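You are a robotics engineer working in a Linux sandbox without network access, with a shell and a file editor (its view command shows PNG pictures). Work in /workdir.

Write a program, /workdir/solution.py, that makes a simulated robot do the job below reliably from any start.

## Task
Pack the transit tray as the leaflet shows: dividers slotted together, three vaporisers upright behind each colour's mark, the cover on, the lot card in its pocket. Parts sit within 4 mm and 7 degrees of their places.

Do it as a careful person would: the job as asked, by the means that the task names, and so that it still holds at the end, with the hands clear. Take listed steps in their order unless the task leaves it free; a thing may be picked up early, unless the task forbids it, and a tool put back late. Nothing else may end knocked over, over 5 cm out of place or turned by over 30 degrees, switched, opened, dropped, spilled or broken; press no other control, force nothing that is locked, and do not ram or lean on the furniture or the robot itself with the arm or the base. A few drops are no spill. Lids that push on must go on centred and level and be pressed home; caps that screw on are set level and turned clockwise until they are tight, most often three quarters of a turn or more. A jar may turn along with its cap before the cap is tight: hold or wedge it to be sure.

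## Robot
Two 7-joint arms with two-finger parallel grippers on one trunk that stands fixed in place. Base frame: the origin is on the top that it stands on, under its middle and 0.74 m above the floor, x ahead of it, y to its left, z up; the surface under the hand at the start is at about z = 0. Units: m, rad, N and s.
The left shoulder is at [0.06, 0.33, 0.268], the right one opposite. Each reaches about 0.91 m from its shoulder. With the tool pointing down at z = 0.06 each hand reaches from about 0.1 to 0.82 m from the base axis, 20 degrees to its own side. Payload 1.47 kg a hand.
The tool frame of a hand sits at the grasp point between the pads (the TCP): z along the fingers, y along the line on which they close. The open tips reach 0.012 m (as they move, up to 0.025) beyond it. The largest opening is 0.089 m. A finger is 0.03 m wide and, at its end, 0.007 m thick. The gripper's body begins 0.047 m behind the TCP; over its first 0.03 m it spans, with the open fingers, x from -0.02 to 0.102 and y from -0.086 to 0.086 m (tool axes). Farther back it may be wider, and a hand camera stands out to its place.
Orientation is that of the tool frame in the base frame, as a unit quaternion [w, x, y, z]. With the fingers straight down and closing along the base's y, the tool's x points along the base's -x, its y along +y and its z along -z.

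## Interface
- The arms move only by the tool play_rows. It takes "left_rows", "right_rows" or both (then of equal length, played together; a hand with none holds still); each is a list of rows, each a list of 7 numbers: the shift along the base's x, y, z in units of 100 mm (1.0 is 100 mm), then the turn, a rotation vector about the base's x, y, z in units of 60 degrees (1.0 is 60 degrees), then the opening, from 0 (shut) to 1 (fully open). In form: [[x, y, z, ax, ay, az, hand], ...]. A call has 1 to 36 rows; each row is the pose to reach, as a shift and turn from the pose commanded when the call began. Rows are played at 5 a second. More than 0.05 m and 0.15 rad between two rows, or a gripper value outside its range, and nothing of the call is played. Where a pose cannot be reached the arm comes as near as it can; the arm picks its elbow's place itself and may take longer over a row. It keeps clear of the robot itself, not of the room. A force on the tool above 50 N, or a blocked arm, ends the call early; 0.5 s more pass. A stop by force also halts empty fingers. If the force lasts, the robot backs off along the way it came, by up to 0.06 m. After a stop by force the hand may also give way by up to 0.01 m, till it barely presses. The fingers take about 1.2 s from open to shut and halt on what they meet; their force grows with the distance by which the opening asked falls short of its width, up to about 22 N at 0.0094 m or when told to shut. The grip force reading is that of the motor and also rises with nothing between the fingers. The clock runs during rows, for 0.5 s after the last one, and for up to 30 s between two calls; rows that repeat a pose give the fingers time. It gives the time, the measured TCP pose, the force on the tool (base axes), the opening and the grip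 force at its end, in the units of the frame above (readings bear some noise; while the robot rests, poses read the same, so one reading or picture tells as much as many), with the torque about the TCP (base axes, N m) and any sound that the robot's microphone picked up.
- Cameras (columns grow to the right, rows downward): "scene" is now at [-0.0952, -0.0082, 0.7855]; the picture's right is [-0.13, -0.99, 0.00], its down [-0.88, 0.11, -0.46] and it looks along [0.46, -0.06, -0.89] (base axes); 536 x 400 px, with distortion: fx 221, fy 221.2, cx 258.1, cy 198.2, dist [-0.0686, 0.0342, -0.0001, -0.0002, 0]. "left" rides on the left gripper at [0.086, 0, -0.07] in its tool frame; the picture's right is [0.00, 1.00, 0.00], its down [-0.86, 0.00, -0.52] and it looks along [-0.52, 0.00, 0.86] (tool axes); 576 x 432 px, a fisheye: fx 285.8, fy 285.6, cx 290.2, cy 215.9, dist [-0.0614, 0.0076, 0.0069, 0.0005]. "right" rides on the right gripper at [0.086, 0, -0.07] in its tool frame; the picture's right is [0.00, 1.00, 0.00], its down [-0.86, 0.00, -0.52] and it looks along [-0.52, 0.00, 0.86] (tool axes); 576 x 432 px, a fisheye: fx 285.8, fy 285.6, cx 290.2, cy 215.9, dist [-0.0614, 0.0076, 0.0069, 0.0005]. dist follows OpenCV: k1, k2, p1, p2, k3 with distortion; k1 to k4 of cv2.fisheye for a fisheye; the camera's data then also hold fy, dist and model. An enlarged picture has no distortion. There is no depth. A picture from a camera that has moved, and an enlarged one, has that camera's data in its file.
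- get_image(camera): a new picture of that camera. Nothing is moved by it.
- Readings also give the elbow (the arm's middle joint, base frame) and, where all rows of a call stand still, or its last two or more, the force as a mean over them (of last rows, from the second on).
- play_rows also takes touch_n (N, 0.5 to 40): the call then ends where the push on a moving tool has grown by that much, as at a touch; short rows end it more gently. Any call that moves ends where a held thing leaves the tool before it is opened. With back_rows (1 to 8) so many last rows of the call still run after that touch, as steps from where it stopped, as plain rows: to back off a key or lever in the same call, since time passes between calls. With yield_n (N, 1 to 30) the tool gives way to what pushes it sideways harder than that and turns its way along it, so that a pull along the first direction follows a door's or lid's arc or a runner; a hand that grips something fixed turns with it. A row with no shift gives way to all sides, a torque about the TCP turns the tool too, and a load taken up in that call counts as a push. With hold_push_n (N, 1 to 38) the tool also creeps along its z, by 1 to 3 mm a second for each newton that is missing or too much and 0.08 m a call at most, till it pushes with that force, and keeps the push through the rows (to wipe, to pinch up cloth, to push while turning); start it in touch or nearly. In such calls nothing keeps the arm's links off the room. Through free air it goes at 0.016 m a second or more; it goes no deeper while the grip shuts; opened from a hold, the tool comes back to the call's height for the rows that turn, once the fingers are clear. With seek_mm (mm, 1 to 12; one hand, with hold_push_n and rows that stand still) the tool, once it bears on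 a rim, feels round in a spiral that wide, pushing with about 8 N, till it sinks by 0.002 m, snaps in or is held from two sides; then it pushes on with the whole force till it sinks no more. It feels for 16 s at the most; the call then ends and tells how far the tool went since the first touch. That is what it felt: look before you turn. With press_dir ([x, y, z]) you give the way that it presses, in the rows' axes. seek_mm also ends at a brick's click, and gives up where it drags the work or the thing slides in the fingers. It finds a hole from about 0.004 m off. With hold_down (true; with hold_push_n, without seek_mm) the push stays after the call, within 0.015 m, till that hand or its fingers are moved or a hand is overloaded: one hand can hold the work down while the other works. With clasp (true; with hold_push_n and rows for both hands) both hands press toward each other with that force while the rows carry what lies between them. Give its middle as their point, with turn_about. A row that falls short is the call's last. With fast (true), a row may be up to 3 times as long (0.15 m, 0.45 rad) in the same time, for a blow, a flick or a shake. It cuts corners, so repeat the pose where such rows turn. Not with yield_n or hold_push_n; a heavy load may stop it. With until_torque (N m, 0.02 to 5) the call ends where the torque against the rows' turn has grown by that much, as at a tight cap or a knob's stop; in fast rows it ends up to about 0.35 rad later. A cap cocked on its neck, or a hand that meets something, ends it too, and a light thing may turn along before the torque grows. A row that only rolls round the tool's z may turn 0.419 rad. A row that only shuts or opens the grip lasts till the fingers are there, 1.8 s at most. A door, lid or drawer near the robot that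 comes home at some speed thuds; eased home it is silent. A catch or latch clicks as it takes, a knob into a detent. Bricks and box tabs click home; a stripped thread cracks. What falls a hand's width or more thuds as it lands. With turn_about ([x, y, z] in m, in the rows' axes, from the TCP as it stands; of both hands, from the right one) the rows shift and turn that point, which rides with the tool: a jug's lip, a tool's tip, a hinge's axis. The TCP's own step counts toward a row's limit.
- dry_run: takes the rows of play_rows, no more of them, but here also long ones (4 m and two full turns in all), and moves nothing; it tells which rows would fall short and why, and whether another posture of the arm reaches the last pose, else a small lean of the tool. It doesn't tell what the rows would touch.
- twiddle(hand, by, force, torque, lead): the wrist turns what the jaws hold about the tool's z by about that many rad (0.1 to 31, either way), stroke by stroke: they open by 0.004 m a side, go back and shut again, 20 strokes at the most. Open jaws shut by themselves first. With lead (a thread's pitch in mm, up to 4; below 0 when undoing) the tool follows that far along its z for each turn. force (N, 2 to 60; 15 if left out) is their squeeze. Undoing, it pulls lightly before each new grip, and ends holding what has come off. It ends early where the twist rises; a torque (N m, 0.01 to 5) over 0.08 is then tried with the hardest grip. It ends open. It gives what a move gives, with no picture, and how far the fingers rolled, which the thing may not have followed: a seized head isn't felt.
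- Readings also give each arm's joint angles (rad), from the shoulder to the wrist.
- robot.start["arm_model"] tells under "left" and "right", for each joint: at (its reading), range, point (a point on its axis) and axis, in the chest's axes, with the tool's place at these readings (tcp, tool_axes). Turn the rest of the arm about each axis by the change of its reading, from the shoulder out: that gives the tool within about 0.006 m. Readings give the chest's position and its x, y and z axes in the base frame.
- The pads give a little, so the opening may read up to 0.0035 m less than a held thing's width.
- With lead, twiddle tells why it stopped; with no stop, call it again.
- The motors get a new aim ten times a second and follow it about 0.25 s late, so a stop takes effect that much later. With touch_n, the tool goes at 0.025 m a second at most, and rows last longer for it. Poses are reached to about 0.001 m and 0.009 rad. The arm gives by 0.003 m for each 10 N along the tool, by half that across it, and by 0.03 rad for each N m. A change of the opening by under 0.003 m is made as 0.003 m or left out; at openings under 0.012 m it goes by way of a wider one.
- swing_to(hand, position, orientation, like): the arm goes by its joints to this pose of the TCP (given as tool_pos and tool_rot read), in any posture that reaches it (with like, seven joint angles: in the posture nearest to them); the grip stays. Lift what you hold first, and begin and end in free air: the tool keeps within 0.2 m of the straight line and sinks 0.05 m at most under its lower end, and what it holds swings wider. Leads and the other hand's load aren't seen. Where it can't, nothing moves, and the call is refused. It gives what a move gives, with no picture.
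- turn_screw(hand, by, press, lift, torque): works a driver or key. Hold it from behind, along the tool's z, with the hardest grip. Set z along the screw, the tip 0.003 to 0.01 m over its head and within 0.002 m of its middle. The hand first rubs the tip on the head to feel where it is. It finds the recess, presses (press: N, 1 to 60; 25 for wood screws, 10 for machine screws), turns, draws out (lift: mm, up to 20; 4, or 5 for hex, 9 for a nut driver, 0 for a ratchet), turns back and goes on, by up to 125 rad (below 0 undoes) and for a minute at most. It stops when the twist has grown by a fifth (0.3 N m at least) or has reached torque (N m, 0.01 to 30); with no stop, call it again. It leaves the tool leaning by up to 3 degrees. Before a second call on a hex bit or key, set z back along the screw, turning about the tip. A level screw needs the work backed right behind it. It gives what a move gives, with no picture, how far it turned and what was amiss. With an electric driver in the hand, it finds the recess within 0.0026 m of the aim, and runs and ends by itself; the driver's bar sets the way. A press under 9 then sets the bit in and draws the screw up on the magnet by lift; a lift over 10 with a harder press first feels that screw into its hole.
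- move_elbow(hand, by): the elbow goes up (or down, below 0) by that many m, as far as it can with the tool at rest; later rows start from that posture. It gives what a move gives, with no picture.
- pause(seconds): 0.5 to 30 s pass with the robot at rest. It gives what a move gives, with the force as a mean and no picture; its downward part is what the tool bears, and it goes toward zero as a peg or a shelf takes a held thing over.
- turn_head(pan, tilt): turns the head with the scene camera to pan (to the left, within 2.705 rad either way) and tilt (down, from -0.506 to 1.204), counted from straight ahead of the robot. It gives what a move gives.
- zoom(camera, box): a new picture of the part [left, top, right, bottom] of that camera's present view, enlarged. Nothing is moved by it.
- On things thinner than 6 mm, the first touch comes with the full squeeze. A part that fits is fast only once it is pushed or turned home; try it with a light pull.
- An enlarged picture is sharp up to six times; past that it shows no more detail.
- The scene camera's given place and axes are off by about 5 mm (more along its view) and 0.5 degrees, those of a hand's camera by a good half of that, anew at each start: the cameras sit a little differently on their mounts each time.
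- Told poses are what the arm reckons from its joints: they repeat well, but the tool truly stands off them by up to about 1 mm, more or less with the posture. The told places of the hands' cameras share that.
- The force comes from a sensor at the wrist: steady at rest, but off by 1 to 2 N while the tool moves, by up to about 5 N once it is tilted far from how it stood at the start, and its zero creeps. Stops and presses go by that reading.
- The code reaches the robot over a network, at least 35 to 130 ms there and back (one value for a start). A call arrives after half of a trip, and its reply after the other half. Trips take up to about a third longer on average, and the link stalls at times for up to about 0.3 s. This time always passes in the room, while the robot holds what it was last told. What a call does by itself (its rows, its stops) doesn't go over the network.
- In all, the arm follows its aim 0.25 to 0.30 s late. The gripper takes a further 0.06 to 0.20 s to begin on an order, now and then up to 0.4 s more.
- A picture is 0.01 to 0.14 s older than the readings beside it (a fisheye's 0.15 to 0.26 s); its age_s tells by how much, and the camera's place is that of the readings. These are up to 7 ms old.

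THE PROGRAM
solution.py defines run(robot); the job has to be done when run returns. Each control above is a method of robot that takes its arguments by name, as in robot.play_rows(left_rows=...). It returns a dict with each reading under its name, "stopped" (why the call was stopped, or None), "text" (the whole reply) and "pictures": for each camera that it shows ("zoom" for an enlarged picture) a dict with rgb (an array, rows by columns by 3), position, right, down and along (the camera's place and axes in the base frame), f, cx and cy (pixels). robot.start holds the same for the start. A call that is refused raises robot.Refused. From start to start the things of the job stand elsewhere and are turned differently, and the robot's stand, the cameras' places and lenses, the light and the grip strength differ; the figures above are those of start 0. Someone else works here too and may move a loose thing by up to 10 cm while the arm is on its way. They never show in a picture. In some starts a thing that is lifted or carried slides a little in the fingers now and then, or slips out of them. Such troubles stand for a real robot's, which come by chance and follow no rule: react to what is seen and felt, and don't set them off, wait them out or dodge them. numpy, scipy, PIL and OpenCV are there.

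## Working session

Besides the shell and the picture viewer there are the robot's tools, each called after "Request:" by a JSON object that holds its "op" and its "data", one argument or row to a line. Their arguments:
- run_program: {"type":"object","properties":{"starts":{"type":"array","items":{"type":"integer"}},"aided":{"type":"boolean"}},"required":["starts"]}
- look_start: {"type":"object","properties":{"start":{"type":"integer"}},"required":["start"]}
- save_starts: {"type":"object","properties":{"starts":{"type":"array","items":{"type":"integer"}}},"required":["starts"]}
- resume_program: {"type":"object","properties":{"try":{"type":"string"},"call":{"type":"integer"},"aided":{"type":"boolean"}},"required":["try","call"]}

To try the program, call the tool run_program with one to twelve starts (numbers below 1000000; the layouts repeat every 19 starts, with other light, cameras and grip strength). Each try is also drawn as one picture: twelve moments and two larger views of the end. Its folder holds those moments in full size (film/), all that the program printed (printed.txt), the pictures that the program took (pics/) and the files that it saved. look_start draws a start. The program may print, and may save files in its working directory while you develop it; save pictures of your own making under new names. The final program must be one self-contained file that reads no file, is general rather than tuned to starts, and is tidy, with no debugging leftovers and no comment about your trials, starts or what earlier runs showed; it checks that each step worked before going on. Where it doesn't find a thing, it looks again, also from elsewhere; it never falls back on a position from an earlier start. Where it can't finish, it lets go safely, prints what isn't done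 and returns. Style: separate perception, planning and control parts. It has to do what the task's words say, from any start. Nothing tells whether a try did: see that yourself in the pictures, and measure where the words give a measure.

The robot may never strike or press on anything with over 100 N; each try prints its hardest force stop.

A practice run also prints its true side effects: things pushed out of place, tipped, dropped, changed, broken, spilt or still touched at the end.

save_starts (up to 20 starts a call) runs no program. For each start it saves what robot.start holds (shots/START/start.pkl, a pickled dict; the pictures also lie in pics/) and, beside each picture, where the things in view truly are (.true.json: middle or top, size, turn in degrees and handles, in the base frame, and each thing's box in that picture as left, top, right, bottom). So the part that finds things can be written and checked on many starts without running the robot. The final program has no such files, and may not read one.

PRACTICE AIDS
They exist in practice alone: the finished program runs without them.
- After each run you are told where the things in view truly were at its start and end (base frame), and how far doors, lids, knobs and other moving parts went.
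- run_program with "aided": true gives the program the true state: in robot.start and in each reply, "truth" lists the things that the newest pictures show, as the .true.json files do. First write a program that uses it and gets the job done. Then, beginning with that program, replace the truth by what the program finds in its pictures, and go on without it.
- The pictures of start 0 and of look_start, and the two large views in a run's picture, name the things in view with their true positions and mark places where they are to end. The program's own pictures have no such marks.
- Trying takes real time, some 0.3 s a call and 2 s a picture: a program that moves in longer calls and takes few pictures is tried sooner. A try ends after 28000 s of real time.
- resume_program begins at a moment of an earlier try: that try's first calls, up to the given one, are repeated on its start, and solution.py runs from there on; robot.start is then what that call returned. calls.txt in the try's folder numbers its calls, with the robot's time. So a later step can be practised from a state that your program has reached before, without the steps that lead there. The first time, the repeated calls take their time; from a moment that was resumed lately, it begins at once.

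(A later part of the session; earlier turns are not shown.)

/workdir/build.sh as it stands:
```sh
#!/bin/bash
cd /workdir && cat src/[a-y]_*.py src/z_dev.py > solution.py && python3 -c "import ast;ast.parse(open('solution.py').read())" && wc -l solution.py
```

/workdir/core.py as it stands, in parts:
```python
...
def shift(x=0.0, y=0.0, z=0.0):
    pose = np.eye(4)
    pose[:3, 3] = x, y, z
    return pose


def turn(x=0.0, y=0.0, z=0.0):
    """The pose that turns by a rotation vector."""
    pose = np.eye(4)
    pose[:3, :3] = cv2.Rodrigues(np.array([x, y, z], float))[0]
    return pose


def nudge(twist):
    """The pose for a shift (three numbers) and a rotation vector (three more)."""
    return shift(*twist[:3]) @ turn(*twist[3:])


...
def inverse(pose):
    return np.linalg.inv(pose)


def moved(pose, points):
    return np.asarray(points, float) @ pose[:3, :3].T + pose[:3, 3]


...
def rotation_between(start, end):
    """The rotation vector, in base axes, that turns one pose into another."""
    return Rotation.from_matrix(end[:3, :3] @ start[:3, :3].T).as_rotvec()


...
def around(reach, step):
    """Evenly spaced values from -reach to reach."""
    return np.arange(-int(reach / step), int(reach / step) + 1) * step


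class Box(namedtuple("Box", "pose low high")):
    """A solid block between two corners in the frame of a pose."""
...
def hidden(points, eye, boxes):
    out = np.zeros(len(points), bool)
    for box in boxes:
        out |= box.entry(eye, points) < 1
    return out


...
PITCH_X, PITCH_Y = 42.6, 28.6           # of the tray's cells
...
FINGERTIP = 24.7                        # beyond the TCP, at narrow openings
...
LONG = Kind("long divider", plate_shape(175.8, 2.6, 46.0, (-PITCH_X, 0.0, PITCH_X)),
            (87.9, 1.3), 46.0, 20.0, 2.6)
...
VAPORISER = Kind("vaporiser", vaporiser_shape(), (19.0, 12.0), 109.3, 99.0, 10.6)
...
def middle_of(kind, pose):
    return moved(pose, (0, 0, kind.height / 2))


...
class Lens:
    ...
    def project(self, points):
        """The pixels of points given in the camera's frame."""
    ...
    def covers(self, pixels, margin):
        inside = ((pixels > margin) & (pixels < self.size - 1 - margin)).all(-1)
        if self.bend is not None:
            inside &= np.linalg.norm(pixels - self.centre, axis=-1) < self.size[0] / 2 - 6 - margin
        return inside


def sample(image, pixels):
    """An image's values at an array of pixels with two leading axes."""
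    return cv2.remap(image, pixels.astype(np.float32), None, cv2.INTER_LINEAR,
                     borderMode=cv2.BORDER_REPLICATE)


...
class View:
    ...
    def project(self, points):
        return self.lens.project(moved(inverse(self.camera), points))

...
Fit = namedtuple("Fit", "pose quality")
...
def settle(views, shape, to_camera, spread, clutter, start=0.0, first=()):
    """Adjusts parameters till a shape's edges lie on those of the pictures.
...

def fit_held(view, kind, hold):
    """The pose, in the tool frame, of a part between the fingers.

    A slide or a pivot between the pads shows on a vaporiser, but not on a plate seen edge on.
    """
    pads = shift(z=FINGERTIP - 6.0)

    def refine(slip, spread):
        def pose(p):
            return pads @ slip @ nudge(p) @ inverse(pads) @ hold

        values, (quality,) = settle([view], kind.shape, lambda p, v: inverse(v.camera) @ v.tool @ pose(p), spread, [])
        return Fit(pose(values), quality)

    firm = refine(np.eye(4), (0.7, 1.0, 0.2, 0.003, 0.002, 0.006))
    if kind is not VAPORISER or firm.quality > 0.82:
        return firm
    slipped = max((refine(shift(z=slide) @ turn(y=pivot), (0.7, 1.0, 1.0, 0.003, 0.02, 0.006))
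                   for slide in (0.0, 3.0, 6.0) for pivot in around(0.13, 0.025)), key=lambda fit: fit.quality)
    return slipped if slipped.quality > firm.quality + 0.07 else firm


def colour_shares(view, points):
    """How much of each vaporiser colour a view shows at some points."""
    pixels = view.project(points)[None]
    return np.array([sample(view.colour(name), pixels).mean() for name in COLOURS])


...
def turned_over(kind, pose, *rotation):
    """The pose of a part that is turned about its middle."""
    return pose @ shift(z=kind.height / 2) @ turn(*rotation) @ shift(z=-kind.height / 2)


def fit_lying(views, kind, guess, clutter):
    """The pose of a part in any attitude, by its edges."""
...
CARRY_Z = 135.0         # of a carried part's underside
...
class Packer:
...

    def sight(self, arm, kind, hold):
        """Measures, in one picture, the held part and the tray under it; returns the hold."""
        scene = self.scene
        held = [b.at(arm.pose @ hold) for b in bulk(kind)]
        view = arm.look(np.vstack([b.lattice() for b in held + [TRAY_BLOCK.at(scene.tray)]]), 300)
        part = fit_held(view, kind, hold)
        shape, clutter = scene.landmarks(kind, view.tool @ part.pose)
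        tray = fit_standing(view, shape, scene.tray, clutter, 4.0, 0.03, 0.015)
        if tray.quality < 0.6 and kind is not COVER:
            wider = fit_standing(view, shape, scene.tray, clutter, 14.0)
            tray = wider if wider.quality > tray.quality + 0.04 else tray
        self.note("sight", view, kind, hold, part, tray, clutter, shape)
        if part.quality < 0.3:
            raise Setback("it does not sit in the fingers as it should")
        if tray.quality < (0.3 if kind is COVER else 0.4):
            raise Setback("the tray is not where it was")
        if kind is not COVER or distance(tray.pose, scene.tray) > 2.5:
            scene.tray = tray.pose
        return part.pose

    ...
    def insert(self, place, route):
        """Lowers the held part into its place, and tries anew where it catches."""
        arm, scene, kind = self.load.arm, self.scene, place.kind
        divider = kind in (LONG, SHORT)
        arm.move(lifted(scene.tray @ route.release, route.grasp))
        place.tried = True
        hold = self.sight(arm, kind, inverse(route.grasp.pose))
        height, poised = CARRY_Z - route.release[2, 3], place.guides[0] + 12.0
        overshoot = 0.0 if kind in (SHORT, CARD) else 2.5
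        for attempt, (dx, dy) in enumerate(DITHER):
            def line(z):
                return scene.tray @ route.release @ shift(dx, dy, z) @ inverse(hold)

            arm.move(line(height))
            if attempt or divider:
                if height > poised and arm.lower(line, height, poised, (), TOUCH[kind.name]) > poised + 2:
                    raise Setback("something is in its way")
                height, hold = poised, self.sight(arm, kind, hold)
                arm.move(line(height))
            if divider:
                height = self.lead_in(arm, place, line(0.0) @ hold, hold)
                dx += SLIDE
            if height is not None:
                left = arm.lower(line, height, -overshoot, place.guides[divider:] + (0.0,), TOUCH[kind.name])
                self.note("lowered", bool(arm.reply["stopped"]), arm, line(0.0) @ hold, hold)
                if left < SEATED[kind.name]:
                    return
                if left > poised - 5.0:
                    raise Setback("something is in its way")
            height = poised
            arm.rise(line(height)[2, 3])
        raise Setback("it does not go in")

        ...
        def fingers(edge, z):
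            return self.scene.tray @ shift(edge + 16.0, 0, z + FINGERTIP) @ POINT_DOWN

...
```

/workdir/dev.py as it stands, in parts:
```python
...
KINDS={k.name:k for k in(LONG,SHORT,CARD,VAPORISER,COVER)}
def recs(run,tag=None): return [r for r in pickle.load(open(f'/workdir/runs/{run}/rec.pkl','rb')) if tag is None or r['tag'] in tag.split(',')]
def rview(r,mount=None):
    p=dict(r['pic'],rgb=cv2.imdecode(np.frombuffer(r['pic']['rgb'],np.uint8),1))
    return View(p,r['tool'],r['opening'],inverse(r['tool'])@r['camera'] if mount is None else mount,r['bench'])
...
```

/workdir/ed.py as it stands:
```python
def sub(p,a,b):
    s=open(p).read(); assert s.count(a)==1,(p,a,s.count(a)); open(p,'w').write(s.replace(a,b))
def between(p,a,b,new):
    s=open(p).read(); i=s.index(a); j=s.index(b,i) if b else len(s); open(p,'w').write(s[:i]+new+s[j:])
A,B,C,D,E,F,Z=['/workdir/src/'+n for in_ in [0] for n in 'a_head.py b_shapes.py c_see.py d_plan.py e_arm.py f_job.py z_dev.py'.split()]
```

```bash
cd /workdir && python3 - <<'E'
from ed import *
between(C,'def fit_held(','def colour_shares','''def fit_held(view, kind, hold, bumped):
    """The pose, in the tool frame, of a part between the fingers.

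    A slide or a pivot between the pads, which is likely after a bump, shows
    on a vaporiser but not on a plate seen edge on.
    """
    pads = shift(z=FINGERTIP - 6.0)

    def refine(slip, spread):
        def pose(p):
            return pads @ slip @ nudge(p) @ inverse(pads) @ hold

        values, (quality,) = settle([view], kind.shape, lambda p, v: inverse(v.camera) @ v.tool @ pose(p), spread, [])
        return Fit(pose(values), quality)

    firm = refine(np.eye(4), (0.7, 1.0, 0.2, 0.003, 0.002, 0.006))
    if kind is not VAPORISER or firm.quality > 0.82 and not bumped:
        return firm
    slipped = max((refine(shift(z=slide) @ turn(y=pivot), (1.2, 1.2, 1.2, 0.008, 0.025, 0.015))
                   for slide in (0.0, 3.0, 6.0) for pivot in around(0.13, 0.025)), key=lambda fit: fit.quality)
    return slipped if slipped.quality > firm.quality + (0.02 if bumped else 0.11) else firm


''')
sub(F,"def sight(self, arm, kind, hold):","def sight(self, arm, kind, hold, bumped=False):")
sub(F,"part = fit_held(view, kind, hold)","part = fit_held(view, kind, hold, bumped)")
sub(F,"""        height, poised = CARRY_Z - route.release[2, 3], place.guides[0] + 12.0
""","""        height = CARRY_Z - route.release[2, 3]
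        poised = height if kind is VAPORISER else place.guides[0] + 12.0
""")
sub(F,"height, hold = poised, self.sight(arm, kind, hold)","height, hold = poised, self.sight(arm, kind, hold, attempt > 0)")
sub(F,"if left > poised - 5.0:","if left > place.guides[0] + 7.0:")
E
cat > t45.py <<'E'
from dev import *
for run in sys.argv[1:]:
    for r in recs(run,'sight'):
        if r['kind']!='vaporiser': continue
        v=rview(r);old=Fit(*r['part']);t=time.time();f=fit_held(v,VAPORISER,r['hold'],False)
        d=inverse(old.pose)@f.pose
        if abs(d[:3,3]).max()>0.05: print(run[-10:],r['call'],'old %.2f new %.2f'%(old.quality,f.quality),'foot',d[:3,3].round(1),'rot',np.degrees(rotation_between(np.eye(4),d)).round(1),'%.1f s'%(time.time()-t),flush=True)
        else: print('same')
E
(python3 t45.py 028_start3 028_start14 028_start13 $(ls runs | grep ^016 | head -3) > v/a.txt &  python3 t45.py 028_start17 028_start26 028_start30 028_start0 $(ls runs | grep ^016 | tail -4) > v/b.txt; wait); cat v/a.txt v/b.txt | grep -v same;cat v/a.txt v/b.txt | grep -c same;  awk -F'[][]' '{split($2,w," ")} w[1]+0>=900 && w[1]+0<=1010' runs/028_start3/log.txt | cut -c1-200 | head -30
```

```text
028_start3 481 old 0.63 new 0.77 foot [-3.1 -0.2  0.8] rot [-0.1  1.2  0.2] 0.4 s
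028_start3 487 old 0.64 new 0.77 foot [-3.4 -0.2  0.7] rot [-0.2  1.5  0.1] 0.4 s
028_start3 493 old 0.61 new 0.76 foot [-3.6 -0.2  0.6] rot [-0.1  1.8  0.1] 0.5 s
028_start3 499 old 0.62 new 0.76 foot [-3.5 -0.   0.7] rot [-0.   1.6  0.1] 0.5 s
028_start3 505 old 0.60 new 0.72 foot [-3.7 -0.1  0.6] rot [-0.1  1.8  0.1] 0.4 s
28_start14 1480 old 0.62 new 0.84 foot [ 1.  -0.3  0.8] rot [-0.2 -0.3 -0.1] 0.5 s
28_start14 1658 old 0.72 new 0.93 foot [ 0.9 -0.2  0.9] rot [-0.2 -0.2 -0.2] 0.5 s
28_start14 1750 old 0.75 new 0.92 foot [-0.8  0.2  1. ] rot [0.1 0.1 0. ] 0.5 s
28_start14 1820 old 0.59 new 0.75 foot [-3.3 -0.4 -0.4] rot [-0.2  2.1 -0. ] 0.5 s
28_start14 1826 old 0.56 new 0.72 foot [-3.3 -0.8 -0.2] rot [-0.4  2.   0. ] 0.5 s
28_start14 1832 old 0.54 new 0.70 foot [-5.2 -0.8 -0.5] rot [-0.5  3.3  0.1] 0.5 s
28_start14 1838 old 0.54 new 0.73 foot [-3.1 -0.6 -1.1] rot [-0.4  2.3  0.1] 0.4 s
28_start14 1844 old 0.53 new 0.74 foot [-5.  -0.9 -0.3] rot [-0.5  3.1  0.1] 0.4 s
16_start60 284 old 0.73 new 0.88 foot [-0.   0.3 -0.3] rot [ 0.3 -0.1  0.1] 0.5 s
16_start60 326 old 0.72 new 0.88 foot [0.4 0.6 0.1] rot [ 0.4 -0.2  0. ] 0.5 s
16_start60 428 old 0.77 new 0.93 foot [0.8 0.4 0.3] rot [ 0.3 -0.4  0.1] 0.5 s
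16_start60 574 old 0.67 new 0.79 foot [-0.3  0.2 -2.1] rot [ 0.2 -0.7 -0.1] 0.5 s
16_start61 387 old 0.80 new 0.94 foot [1.1 0.3 0.5] rot [ 0.2 -0.4 -0. ] 0.5 s
16_start61 429 old 0.67 new 0.80 foot [-1.5 -0.1  0.5] rot [-0.   0.5  0. ] 0.5 s
16_start62 352 old 0.74 new 0.92 foot [-0.2  0.6 -1.1] rot [ 0.3 -0.3  0. ] 0.5 s
28_start26 882 old 0.80 new 0.93 foot [ 0.7 -0.1  0.9] rot [-0.  -0.2  0.1] 0.5 s
28_start30 457 old 0.70 new 0.85 foot [-0.3 -0.3 -0.6] rot [-0.3  0.4 -0.1] 0.4 s
28_start30 640 old 0.76 new 0.95 foot [ 0.4  0.6 -0.2] rot [ 0.4 -0.3 -0.1] 0.5 s
16_start70 405 old 0.66 new 0.88 foot [-0.7  0.5  0.5] rot [0.3 0.2 0. ] 0.5 s
16_start70 431 old 0.58 new 0.72 foot [ 1.4 -0.1 -0.3] rot [-0.1 -1.1 -0. ] 0.5 s
16_start70 473 old 0.61 new 0.74 foot [-1.  -0.8 -0.5] rot [-0.4  0.8  0.1] 0.5 s
16_start72 271 old 0.70 new 0.96 foot [0.4 1.5 0.1] rot [ 0.9 -0.2  0. ] 0.6 s
16_start72 334 old 0.67 new 0.93 foot [-0.4 -1.1  0.2] rot [-0.7  0.2  0.1] 0.5 s
16_start72 360 old 0.78 new 0.91 foot [-0.4 -0.5  0.2] rot [-0.4  0.2  0. ] 0.5 s
16_start72 465 old 0.81 new 0.93 foot [ 0.2  0.3 -0.1] rot [ 0.2 -0.2 -0.1] 0.5 s
16_start75 529 old 0.82 new 0.93 foot [ 0.1 -0.4 -1.2] rot [-0.3  0.4 -0.1] 0.5 s
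132
[ 900 1633.4] examine teal vaporiser [291.5 284.8 -74.1] moved [ 0.2 -2.3 -1.9] q 0.90
[ 903 1639.2] gripped 10.8 27.6 [-0.5  0.   0.4]
[ 907 1648.4] sight hold [-0.4 -0.3  0.2 -0.  -0.  -0. ] q 0.82 tray [-0.   0.4 -0. ] q 0.74
[ 909 1659.0]   lowered STOP at [-0.3  0.1  0.5  0.1  0.  -0. ] F [1.2 0.6 0.1] T [-8.6 33.1 -1. ] w 10.8
[ 913 1662.5] confirm [-0.   0.  -0.4] q 0.95
[ 913 1662.5] ===== cover
[ 918 1667.6] route right 0.0 cost 0.0 w 16.0 grasp [ 337.5 -305.    -8. ] tilt 0 
[ 921 1670.2] examine  cover [ 337.7 -306.3  174. ] moved [ 0.2 -1.3  2. ] q 0.78
[ 925 1678.1] SETBACK the fingers missed it
[ 954 1709.4] survey 8 tray [ 238.3 -115.3   60.1] l(496,-116) c(435,-300)
[ 954 1709.4] ===== cover
[ 959 1721.0] route right 0.0 cost 0.8 w 16.0 grasp [ 435. -300.   -4.] tilt 0 
[ 962 1723.9] examine  cover [ 433.1 -301.8  173.7] moved [-1.9 -1.8 -2.3] q 0.88
[ 965 1730.0] gripped 16.1 28.3 [-0.4  0.8  0.2]
[ 969 1736.4] sight hold [-0.2 -0.   0.1 -0.1  0.  -0. ] q 0.74 tray [ 0.6 -0.4  0.1] q 0.71
[ 971 1744.8]   lowered  at [-0.2  0.3  0.7  0.  -0.  -0.1] F [2.4 0.2 4.1] T [ -3.  -10.9   0. ] w 16.1
[ 976 1755.5] pressed True 2.2 [-0.9  0.2  1.4]
[ 979 1757.7] confirm [ 0.9 -0.1 -0.3] q 0.48
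[ 979 1757.7] DROP verdict denied
[ 979 1757.7] SETBACK it is not seen in its place
[1007 1790.7] survey 8 tray [ 238.3 -115.3   60.1] l(496,-116)
```

```bash
cd /workdir && awk -F'[][]' '{split($2,w," ")} w[1]+0>=200 && w[1]+0<=720' runs/028_start16/log.txt | grep -vE "DRY|REFUSED|refused" | cut -c1-210 | head -90; cat t31.py; cat h6.py; cat resume.py
```

```text
[ 210  346.4] seek  long divider 3 mid [274.7  17.4 313.8] z [0.31, 0.65, 0.7] from guess 0 mm 1 deg q 0.76 ('TRUE', [-0.7, 0.6, 0.2], 'tilt', 46, 'vs 46')
[ 214  357.3] gripped 2.4 [0.3 0.  0.9] [0.5 1.2 1.5]
[ 224  369.2] sight hold [ 0.7 -0.4  0.   0.   0.   0.1] q 0.80 tray [ 0.4  0.6 -0.1] q 0.83
[ 228  375.7] sight hold [-0.1 -0.1  0.   0.  -0.   0.1] q 0.79 tray [ 0.2 -0.2  0. ] q 0.80
[ 231  380.8]   toe  at [-1.2 -0.2 33.6 -0.1  3.9  0.1] F [ 0.3 -0.3  0.7] T [ 1.2  5.  -2. ] w 2.4
[ 232  382.3]   slid  at [ 0.7 -0.2 33.7 -0.1  4.1  0.1] F [-1.6 -0.4  0.8] T [ 0.5 13.  -3. ] w 2.4
[ 233  384.9]   heel  at [ 1.5 -0.3 27.9  0.1  0.1  0.1] F [-1.   0.   0.1] T [ 1.5 12.  -0. ] w 2.4
[ 234  387.7]   lowered  at [ 0.3 -0.1 -0.4  0.1  0.2  0.1] F [-1.5 -0.8  6.4] T [-4.4 16.2 -0. ] w 2.4
[ 239  400.4] pressed True 0.0 [-0.3  0.   1.7]
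[ 242  403.1] confirm [1.4 0.1 0.1] q 0.94
[ 242  403.1] ===== short divider
[ 247  408.9] route left 0.0 cost 0.1 w 2.6 grasp [407.3 -17.5 -94.9] tilt 0 
[ 250  411.5] examine  short divider [410.3 -17.5 -94.8] moved [ 2.9 -0.1  0.1] q 0.58
[ 252  418.6] SETBACK the fingers met something above it
[ 281  452.9] survey 8 tray [260.8  53.7 -87.8] s(407,-17) s(431,-20) s(455,-22) l(479,-24) c(232,-195) p(350,255) p(349,396) p(237,358) o(167,132) o(418,323) o(222,278) w(465,92) w(437,199) w(276,275) t(325,19
[ 281  452.9] ===== short divider
[ 285  475.5] route right 0.0 cost 0.1 w 2.6 grasp [407.3 -17.5  85.1] tilt 0 
[ 288  478.7] examine  short divider [410.  -17.5 -94.7] moved [ 2.7 -0.1  0.2] q 0.47
[ 288  478.7] SETBACK it is not where it was
[ 316  513.1] survey 8 tray [260.8  53.7 -87.8] s(431,-20) s(455,-22) l(479,-24) c(232,-195) p(350,256) p(349,396) p(237,357) o(418,322) o(166,132) o(222,278) w(465,92) w(438,199) w(276,275) t(325,199) t(230,21
[ 341  568.8] seek  short divider 4 mid [275.2  64.   27.9] z [0.05, -0.18, -0.98] from guess 18 mm 171 deg q 0.00
[ 366  604.6] seek  short divider 4 mid [407.7 -17.7  27.4] z [0.08, -0.01, 1.0] from guess 5 mm 2 deg q 0.80 ('TRUE', [0.3, 0.7, -0.4], 'tilt', 4, 'vs 5')
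[ 366  604.6] ===== short divider
[ 366  604.6] stray short divider 120 2.0 inf
[ 371  617.5] lift right 0.0 cost 2.0 w 2.6 gape 2.6 at [410.2 -18.   85.3] z 58 tilt 5 tips [ 0.  0. 29.] dir [ 0.  0. -1.]
[ 375  629.2] SETBACK the fingers met something before it
[ 404  666.8] survey 8 tray [260.8  53.7 -87.8] s(431,-20) s(455,-22) l(479,-24) c(232,-195) p(350,255) p(237,358) p(349,396) o(418,322) o(168,131) o(223,278) w(438,199) w(466,92) w(277,275) t(325,199) t(324,31
[ 429  724.2] seek  short divider 4 mid [407.8 -17.7  27.3] z [0.08, -0.01, 1.0] from guess 2 mm 4 deg q 0.82 ('TRUE', [0.2, 0.7, -0.3], 'tilt', 4, 'vs 4')
[ 429  724.2] ===== short divider
[ 429  724.2] stray short divider 118 2.0 inf
[ 432  731.2] lift right 0.0 cost 2.0 w 2.6 gape 2.6 at [410.2 -18.1 -94.7] z 58 tilt 4 tips [ 0. -0. 29.] dir [ 0. -0. -1.]
[ 436  742.8] SETBACK the fingers met something before it
[ 465  780.5] survey 8 tray [260.8  53.7 -87.8] s(431,-20) s(455,-22) l(479,-24) c(232,-195) p(350,255) p(349,396) p(237,358) o(167,132) o(418,322) o(222,278) w(465,92) w(437,199) w(276,275) t(325,200) t(323,31
[ 490  838.7] seek  short divider 4 mid [407.8 -17.6  27.3] z [0.08, -0.01, 1.0] from guess 5 mm 2 deg q 0.81 ('TRUE', [0.2, 0.6, -0.3], 'tilt', 4, 'vs 4')
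[ 490  838.7] ===== short divider
[ 490  838.7] stray short divider 118 8.3 inf
[ 495  851.5] lift right 0.0 cost 8.3 w 2.6 gape 2.6 at [412.5  13.7  85.3] z 54 tilt 4 tips [31.6  0.  25. ] dir [ 0.  0. -1.]
[ 499  862.7] SETBACK the fingers met something before it
[ 528  896.5] survey 8 tray [260.8  53.7 -87.8] s(431,-20) s(455,-22) l(479,-24) c(232,-195) p(350,256) p(349,396) p(237,358) o(168,132) o(418,322) o(222,278) w(465,92) w(437,200) w(276,275) t(325,200) t(323,31
[ 553  950.6] seek  short divider 4 mid [407.8 -17.6  27.4] z [0.08, -0.01, 1.0] from guess 4 mm 2 deg q 0.84 ('TRUE', [0.2, 0.6, -0.4], 'tilt', 4, 'vs 4')
[ 553  950.6] ===== short divider
[ 553  950.6] stray short divider 118 8.3 inf
[ 558  961.1] lift right 0.0 cost 8.3 w 2.6 gape 2.6 at [412.5  13.6 -94.7] z 54 tilt 4 tips [-31.6   0.   25. ] dir [ 0.  0. -1.]
[ 562  972.3] SETBACK the fingers met something before it
[ 591 1009.6] survey 8 tray [260.8  53.7 -87.8] s(431,-20) s(455,-22) l(479,-24) c(232,-195) p(350,256) p(237,358) p(348,396) o(418,322) o(166,132) o(222,277) w(465,92) w(438,200) w(276,275) t(230,210) t(323,31
[ 616 1067.3] seek  short divider 4 mid [407.8 -17.7  27.4] z [0.08, -0.01, 1.0] from guess 4 mm 4 deg q 0.85 ('TRUE', [0.2, 0.7, -0.4], 'tilt', 4, 'vs 5')
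[ 616 1067.3] ===== short divider
[ 616 1067.3] stray short divider 116 8.5 inf
[ 621 1080.9] lift right 0.0 cost 8.5 w 2.6 gape 2.6 at [407.3 -49.3  85.3] z 54 tilt 5 tips [31.6  0.  25. ] dir [ 0.  0. -1.]
[ 625 1092.0] SETBACK the fingers met something before it
[ 654 1129.4] survey 8 tray [260.8  53.7 -87.8] s(431,-20) s(455,-22) l(479,-24) c(232,-195) p(350,256) p(350,397) p(238,358) o(418,322) o(168,132) o(222,277) w(438,199) w(466,92) w(277,275) t(325,199) t(324,31
[ 679 1185.6] seek  short divider 4 mid [407.8 -17.5  27.1] z [0.08, -0.01, 1.0] from guess 5 mm 4 deg q 0.86 ('TRUE', [0.2, 0.5, -0.1], 'tilt', 4, 'vs 5')
[ 679 1185.6] ===== short divider
[ 679 1185.6] stray short divider 116 8.5 inf
[ 682 1192.8] lift right 0.0 cost 8.5 w 2.6 gape 2.6 at [407.3 -49.3 -94.7] z 54 tilt 5 tips [31.6  0.  25. ] dir [ 0.  0. -1.]
[ 686 1206.2] gripped 2.4 24.5 [ 0.6 -1.4 -0.1]
[ 689 1212.0] exchange cost 2.3 w 2.6 tips [-24.6   0.   14. ] dir [1. 0. 0.] giver [310.  -41.2 314. ] [-0.   0.7 -0.7] taker [ 0.  -0.7 -0.7]
[ 705 1232.3] seek  short divider 3 mid [311.1  -0.  317.4] z [-0.01, 0.7, -0.71] from guess 1 mm 179 deg q 0.82 ('TRUE', [-1.1, 0.0, 0.6], 'tilt', 45, 'vs 136')
[ 707 1239.3] exchange cost 0.5 w 2.6 tips [ 0. -0. 29.] dir [ 0. -0. -1.] giver [309.  -28.8 314.2] [0. 1. 0.] taker [ 0. -1.  0.]
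[ 720 1251.2] seek  short divider 2 mid [310.6  -4.  344.9] z [-0.0, 1.0, -0.04] from guess 2 mm 2 deg q 0.75 ('TRUE', [-0.6, 1.0, 1.1], 'tilt', 90, 'vs 92')
from dev import *
def load(c):
    sc=rscene(c);part=Part(KINDS[c['kind']],c['pose'],c['colour'],stray=True);sc.loose.append(part)
    M={x:(ArmModel(c['first'],x),ArmModel(c['first'],x,2.8)) for x in('left','right')}
    def fees(pose): return {m:0.8*bool(m.forearm) for p,r in M.values() for m in ([p,r] if p.polar(pose)[0]<280 else [p])}
    pl=[p for p in sc.unfilled() if p.takes(part)][0]
    ends=sorted((e for g in grasps(part.kind)[:2] for e in endings(fees(sc.tray@pl.seat),sc,part,pl,g)),key=lambda e:e.cost)
    return sc,part,M,fees,pl,ends
CS=pickle.load(open('cases.pkl','rb'))
if __name__=='__main__':
  for i,c in enumerate(CS):
    if len(sys.argv)>1 and str(i) not in sys.argv[1:]: continue
    sc,part,M,fees,pl,ends=load(c);t=time.time();L=lifts(fees(part.pose),sc,part,ends)
    o='%2d %-16s %-16s %s up %s n=%d'%(i,c['name'],pl,middle_of(part.kind,part.pose).round(),part.pose[2,:3],len(L))
    if L:
        l=L[0];tool=l.tool
        o+=' %s w%.0f g%.0f c%.1f tilt %.0f tips %s dir %s'%(l.model.side,l.grasp.width,l.gape,l.cost,np.degrees(np.arccos(min(1,-tool[2,2]))),moved(l.grasp.pose,(0,0,FINGERTIP)).round(),l.grasp.pose[:3,2])
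    print(o,'%.0fs'%(time.time()-t),flush=True)
MORE = 2
def RESUME_HOOK(P):
    n = len(P.scene.packed()); surveyed = False
    while len(P.scene.packed()) < n + MORE and P.scene.unfilled():
        if not P.persist(P.scene.due()[0], P.transfer, surveyed): print("not done:", P.scene.due()[0]); return
        surveyed = True
    print("packed", len(P.scene.packed()))
"""usage: resume.py RUN (pK | CALL) [hook.py] -> builds solution.py to resume at place K or at a call"""
import sys,pickle,base64,subprocess,numpy as np,os
run,k=sys.argv[1],sys.argv[2];R=pickle.load(open(f'runs/{run}/rec.pkl','rb'))
first=[r for r in R if r['tag']=='first'][0]['start']
if k[0]=='p': r=[r for r in R if r['tag']=='state' and sum(r['state']['filled'])==int(k[1:])][0];call=r['call']
else:
    call=int(k);r=[r for r in R if 'state' in r and r['call']<=call][-1]
    for d in r['state']['arms'].values(): d.pop('aim')
def plain(x):
    if isinstance(x,dict): return {a:plain(b) for a,b in x.items()}
    if isinstance(x,(list,tuple)): return [plain(a) for a in x]
    return x.tolist() if isinstance(x,(np.ndarray,np.generic)) else x
subprocess.run('./build.sh');s=open('solution.py').read()
s=s.replace('RESUME = ""','RESUME = "%s"'%base64.b64encode(pickle.dumps((plain(r['state']),plain(first),call))).decode())
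if len(sys.argv)>3: s+='\n'+open(sys.argv[3]).read()
open('solution.py','w').write(s);print('resume at call',call)
```

```bash
cd /workdir && cat t39.py; cat > t47.py <<'E'
from dev import *
import itertools
def slots(views,kind,pose):
    """contrast between slot middles and the plate beside them"""
    xs=(-PITCH_X,0,PITCH_X) if kind is LONG else (-PITCH_Y/2,PITCH_Y/2)
    zs=np.linspace(27,42,6) if kind is LONG else np.linspace(4,19,6)
    out=[]
    for v in views:
        e=moved(inverse(pose),v.eye); 
        for x in xs:
            d=e-(x,0,zs.mean())
            if abs(d[1])<1.2*abs(d[0]) or abs(d[1])<0.3*np.linalg.norm(d): continue
            P=moved(pose,[(x+o,0,z) for o in(0,-5,5) for z in zs])
            ok=~hidden(P,v.eye,v.hand+v.known)&v.lens.covers(v.project(P),3)
            ok=ok.reshape(3,-1).all(0)
            if ok.sum()<2: continue
            c=sample(v.smooth,v.project(P).reshape(3,-1,2))[:,ok]
            out+=list(np.minimum(np.linalg.norm(c[0]-c[1],axis=-1),np.linalg.norm(c[0]-c[2],axis=-1)))
    return (np.mean(np.tanh(np.array(out)/15)) if out else -1),len(out)
for run in sys.argv[1:]:
    R=[r for r in recs(run,'seek') if 'divider' in r['kind']]
    for call,g in itertools.groupby(R,key=lambda r:r['call']):
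        g=list(g);r=g[0]
        if r['fit'][1]<0.4: continue
        kind=KINDS[r['kind']];known=[Box(*b) for b in r['setting'][0]]
        V=[]
        for x in g:
            v=rview(x);v.hand+=[Box(*b) for b in x.get('extra',[])];v.known=known;V.append(v)
        p=r['fit'][0];f=turned_over(kind,p,np.pi)
        mid=middle_of(kind,p);near=[t for t in r['truth'] or [] if kind.name in t['name'] and np.linalg.norm(np.array(t.get('centre',t.get('top')))*1e3-mid)<30]
        print(run[-10:],call,kind.name[:5],'hand' if mid[2]>200 else 'bench','q %.2f flipped %.2f'%(fit_lying(V,kind,p,known).quality,fit_lying(V,kind,f,known).quality),'slots %.2f (%d) flipped %.2f (%d)'%(*slots(V,kind,p),*slots(V,kind,f)),'tilt %.0f'%np.degrees(np.arccos(p[2,2])),[t.get('tilt') for t in near[:1]],flush=True)
E
(python3 t47.py $(ls runs | grep -E "^02[1-7]" | while read r; do [ -f runs/$r/rec.pkl ] && echo $r; done) > v/a.txt 2>&1 &  python3 t47.py $(ls runs | grep ^028) > v/b.txt 2>&1; wait); cat v/a.txt v/b.txt
```

```text
from dev import *
for a in sys.argv[1:]:
    run,call=a.split('@');rr=[r for r in recs(run,'seek') if r['call']==int(call)]
    r=rr[0];sc=rscene(r);V=[rview(x) for x in rr];kind=KINDS[r['kind']]
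    for v,x in zip(V,rr): v.hand+=[Box(*b) for b in x['extra']]
    inhand=bool(r['extra']);S=Setting([],[]) if inhand else sc.setting(kind,r['colour'])
    f=locate(V,kind,r['colour'],r['guess'],S,inhand)
    pts=painted_points(kind);c=moved(r['guess'],pts.mean(0));reach=np.ptp(pts,axis=0).max()/2+35
    H=Hull(V,kind,r['colour'],S,Box(np.eye(4),np.maximum(c-reach,(-FAR,-FAR,-2.5)),c+reach),2.5)
    print(a,middle_of(kind,f.pose),f.pose[:3,2],'q %.2f hull %.2f edge %.2f'%(f.quality,H.score(f.pose),fit_lying(V,kind,f.pose,S.known).quality))
021_start0 147 long  bench q 0.90 flipped 0.73 slots 0.99 (24) flipped 0.28 (23) tilt 0 [0]
021_start0 175 long  hand q 0.92 flipped 0.71 slots -1.00 (0) flipped -1.00 (0) tilt 34 [34]
021_start0 198 long  hand q 0.93 flipped 0.00 slots 1.00 (12) flipped 0.11 (12) tilt 34 [34]
021_start0 331 short bench q 0.91 flipped 0.66 slots 1.00 (48) flipped 0.11 (48) tilt 90 [90]
021_start0 360 short hand q 0.95 flipped 0.00 slots 0.99 (6) flipped 0.09 (6) tilt 45 [45]
21_start14 133 long  bench q 0.65 flipped 0.50 slots 1.00 (60) flipped 0.10 (60) tilt 44 [44]
21_start14 219 long  bench q 0.59 flipped 0.48 slots 1.00 (66) flipped 0.11 (66) tilt 50 [50]
21_start14 272 long  bench q 0.62 flipped 0.46 slots 1.00 (66) flipped 0.11 (66) tilt 50 [50]
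21_start14 325 long  bench q 0.61 flipped 0.51 slots 1.00 (66) flipped 0.11 (66) tilt 50 [50]
21_start14 378 long  bench q 0.57 flipped 0.46 slots 1.00 (66) flipped 0.10 (66) tilt 50 [50]
21_start14 431 long  bench q 0.58 flipped 0.50 slots 1.00 (66) flipped 0.11 (66) tilt 50 [50]
021_start9 147 long  bench q 0.91 flipped 0.63 slots 1.00 (69) flipped 0.11 (72) tilt 119 [119]
021_start9 233 long  bench q 0.76 flipped 0.43 slots 0.99 (69) flipped 0.13 (72) tilt 121 [121]
021_start9 286 long  bench q 0.80 flipped 0.44 slots 0.99 (69) flipped 0.11 (72) tilt 118 [121]
021_start9 339 long  bench q 0.80 flipped 0.47 slots 0.99 (69) flipped 0.11 (72) tilt 121 [121]
021_start9 392 long  bench q 0.75 flipped 0.42 slots 1.00 (68) flipped 0.14 (72) tilt 121 [121]
021_start9 445 long  bench q 0.78 flipped 0.42 slots 0.99 (69) flipped 0.12 (72) tilt 118 [121]
25_start14 186 long  bench q 0.58 flipped 0.45 slots 1.00 (60) flipped 0.11 (60) tilt 45 [44]
25_start14 251 long  bench q 0.57 flipped 0.48 slots 1.00 (66) flipped 0.11 (66) tilt 51 [51]
26_start14 186 long  bench q 0.60 flipped 0.40 slots 1.00 (60) flipped 0.11 (60) tilt 44 [44]
26_start14 248 long  hand q 0.71 flipped 0.65 slots -1.00 (0) flipped -1.00 (0) tilt 33 [34]
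26_start14 271 long  hand q 0.00 flipped 0.66 slots 1.00 (30) flipped 0.11 (30) tilt 102 [102]
26_start14 294 long  hand q 0.58 flipped 0.57 slots 1.00 (12) flipped 0.12 (12) tilt 68 [68]
27_start13 170 long  bench q 0.90 flipped 0.71 slots 0.99 (24) flipped 0.31 (24) tilt 0 [0]
27_start13 284 long  bench q 0.89 flipped 0.72 slots 1.00 (24) flipped 0.30 (24) tilt 0 [0]
27_start13 448 short bench q 0.94 flipped 0.69 slots -1.00 (0) flipped -1.00 (0) tilt 0 [0]
27_start15 204 short bench q 0.93 flipped 0.66 slots 1.00 (48) flipped 0.12 (48) tilt 90 [90]
27_start15 232 short hand q 0.93 flipped 0.66 slots -1.00 (0) flipped -1.00 (0) tilt 135 [135]
27_start15 252 short hand q 0.94 flipped 0.73 slots -1.00 (0) flipped -1.00 (0) tilt 90 [90]
27_start21 198 long  bench q 0.87 flipped 0.37 slots 0.97 (24) flipped 0.31 (24) tilt 0 [0]
27_start21 309 short bench q 0.91 flipped 0.60 slots 1.00 (48) flipped 0.10 (48) tilt 56 [56]
27_start21 374 short bench q 0.92 flipped 0.51 slots 1.00 (48) flipped 0.08 (48) tilt 53 [52]
27_start21 436 short hand q 0.84 flipped 0.65 slots -1.00 (0) flipped -1.00 (0) tilt 44 [44]
27_start21 459 short hand q 0.94 flipped 0.78 slots -1.00 (0) flipped -1.00 (0) tilt 45 [44]
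027_start4 315 short bench q 0.95 flipped 0.57 slots 0.99 (36) flipped 0.10 (36) tilt 50 [50]
027_start4 343 short hand q 0.88 flipped 0.71 slots 1.00 (6) flipped 0.11 (6) tilt 45 [45]
027_start5 319 short bench q 0.96 flipped 0.64 slots 1.00 (48) flipped 0.09 (48) tilt 90 [90]
027_start5 348 short hand q 0.92 flipped 0.76 slots 0.99 (6) flipped 0.13 (6) tilt 45 [45]
027_start6 180 long  bench q 0.87 flipped 0.76 slots 0.99 (30) flipped 0.10 (30) tilt 14 [13]
027_start6 404 short bench q 0.94 flipped 0.63 slots -1.00 (0) flipped -1.00 (0) tilt 0 [0]
027_start9 314 short bench q 0.92 flipped 0.68 slots 1.00 (6) flipped 0.18 (6) tilt 0 [0]
028_start0 147 long  bench q 0.59 flipped 0.50 slots 1.00 (72) flipped 0.12 (72) tilt 91 [90]
028_start0 175 long  hand q 0.87 flipped 0.00 slots 0.94 (3) flipped 0.09 (6) tilt 44 [44]
28_start13 272 short bench q 0.95 flipped 0.70 slots 1.00 (9) flipped 0.12 (12) tilt 14 [15]
28_start14 150 long  bench q 0.70 flipped 0.56 slots 0.93 (36) flipped 0.18 (36) tilt 0 [0]
28_start14 266 short bench q 0.46 flipped 0.41 slots 1.00 (24) flipped 0.10 (30) tilt 35 [34]
28_start14 319 short bench q 0.52 flipped 0.44 slots 0.97 (30) flipped 0.09 (30) tilt 39 [34]
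28_start14 369 short bench q 0.73 flipped 0.00 slots -1.00 (0) flipped -1.00 (0) tilt 4 [34]
28_start14 479 short bench q 0.44 flipped 0.47 slots 1.00 (30) flipped 0.09 (30) tilt 38 [37]
28_start14 543 short bench q 0.73 flipped 0.51 slots 1.00 (48) flipped 0.09 (48) tilt 90 [90]
28_start14 609 short bench q 0.63 flipped 0.48 slots 1.00 (48) flipped 0.10 (48) tilt 89 [90]
28_start14 737 short hand q 0.75 flipped 0.67 slots -1.00 (0) flipped -1.00 (0) tilt 104 [105]
28_start14 803 short bench q 0.76 flipped 0.50 slots 1.00 (48) flipped 0.09 (48) tilt 90 [90]
28_start14 906 short hand q 0.91 flipped 0.80 slots -1.00 (0) flipped -1.00 (0) tilt 135 [135]
28_start14 927 short hand q 0.81 flipped 0.69 slots -1.00 (0) flipped -1.00 (0) tilt 90 [90]
28_start14 965 short hand q 0.91 flipped 0.87 slots -1.00 (0) flipped -1.00 (0) tilt 46 [45]
28_start14 988 short hand q 0.81 flipped 0.69 slots -1.00 (0) flipped 0.14 (12) tilt 45 [45]
28_start14 1116 short bench q 0.74 flipped 0.50 slots 1.00 (48) flipped 0.10 (48) tilt 90 [90]
28_start14 1182 short bench q 0.62 flipped 0.46 slots 1.00 (48) flipped 0.09 (48) tilt 92 [90]
28_start14 1247 short bench q 0.83 flipped 0.55 slots 1.00 (48) flipped 0.08 (48) tilt 89 [90]
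28_start14 1313 short bench q 0.82 flipped 0.56 slots 1.00 (48) flipped 0.12 (48) tilt 89 [90]
28_start14 1379 short bench q 0.80 flipped 0.55 slots 1.00 (48) flipped 0.12 (48) tilt 90 [90]
28_start14 1407 short hand q 0.84 flipped 0.71 slots -1.00 (0) flipped -1.00 (0) tilt 129 [129]
28_start14 1427 short hand q 0.91 flipped 0.74 slots -1.00 (0) flipped -1.00 (0) tilt 79 [79]
28_start16 182 long  bench q 0.66 flipped 0.52 slots 1.00 (60) flipped 0.11 (72) tilt 89 [90]
28_start16 210 long  hand q 0.76 flipped 0.62 slots 1.00 (12) flipped 0.17 (12) tilt 46 [46]
28_start16 366 short bench q 0.80 flipped 0.62 slots 0.99 (10) flipped 0.13 (12) tilt 5 [4]
28_start16 429 short bench q 0.82 flipped 0.64 slots 0.99 (10) flipped 0.16 (18) tilt 4 [4]
28_start16 490 short bench q 0.81 flipped 0.59 slots 1.00 (9) flipped 0.14 (18) tilt 4 [4]
28_start16 553 short bench q 0.84 flipped 0.64 slots 1.00 (10) flipped 0.19 (18) tilt 4 [4]
28_start16 616 short bench q 0.85 flipped 0.61 slots 1.00 (10) flipped 0.10 (12) tilt 5 [4]
28_start16 679 short bench q 0.86 flipped 0.65 slots 0.99 (9) flipped 0.14 (18) tilt 5 [4]
28_start16 705 short hand q 0.82 flipped 0.81 slots -1.00 (0) flipped -1.00 (0) tilt 136 [45]
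28_start16 720 short hand q 0.75 flipped 0.80 slots -1.00 (0) flipped -1.00 (0) tilt 92 [90]
28_start17 235 short bench q 0.89 flipped 0.62 slots 1.00 (48) flipped 0.08 (48) tilt 92 [92]
28_start17 301 short bench q 0.90 flipped 0.65 slots 1.00 (40) flipped 0.08 (48) tilt 90 [90]
28_start17 387 short bench q 0.96 flipped 0.66 slots 1.00 (41) flipped 0.08 (48) tilt 90 [90]
28_start17 440 short bench q 0.97 flipped 0.67 slots 1.00 (40) flipped 0.08 (48) tilt 90 [90]
28_start17 493 short bench q 0.96 flipped 0.64 slots 1.00 (40) flipped 0.08 (48) tilt 91 [90]
28_start17 546 short bench q 0.85 flipped 0.62 slots 1.00 (40) flipped 0.09 (48) tilt 90 [90]
28_start17 599 short bench q 0.87 flipped 0.61 slots 1.00 (40) flipped 0.09 (48) tilt 90 [90]
28_start17 652 short bench q 0.95 flipped 0.68 slots 1.00 (41) flipped 0.09 (48) tilt 90 [90]
28_start17 705 short bench q 0.88 flipped 0.66 slots 1.00 (40) flipped 0.08 (48) tilt 90 [90]
28_start26 279 short bench q 0.87 flipped 0.65 slots 0.99 (3) flipped 0.20 (6) tilt 4 [4]
28_start26 367 short bench q 0.91 flipped 0.67 slots 1.00 (3) flipped 0.13 (6) tilt 4 [4]
28_start26 428 short bench q 0.91 flipped 0.69 slots 1.00 (3) flipped 0.12 (6) tilt 4 [4]
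28_start26 489 short bench q 0.90 flipped 0.65 slots 1.00 (3) flipped 0.13 (6) tilt 4 [4]
28_start26 552 short bench q 0.92 flipped 0.67 slots -1.00 (0) flipped -1.00 (0) tilt 4 [4]
28_start26 618 short bench q 0.89 flipped 0.66 slots -1.00 (0) flipped 0.17 (6) tilt 0 [0]
028_start3 281 short bench q 0.93 flipped 0.71 slots 1.00 (12) flipped 0.05 (12) tilt 20 [20]
28_start30 205 long  bench q 0.78 flipped 0.42 slots 0.99 (36) flipped 0.18 (36) tilt 11 [11]
```

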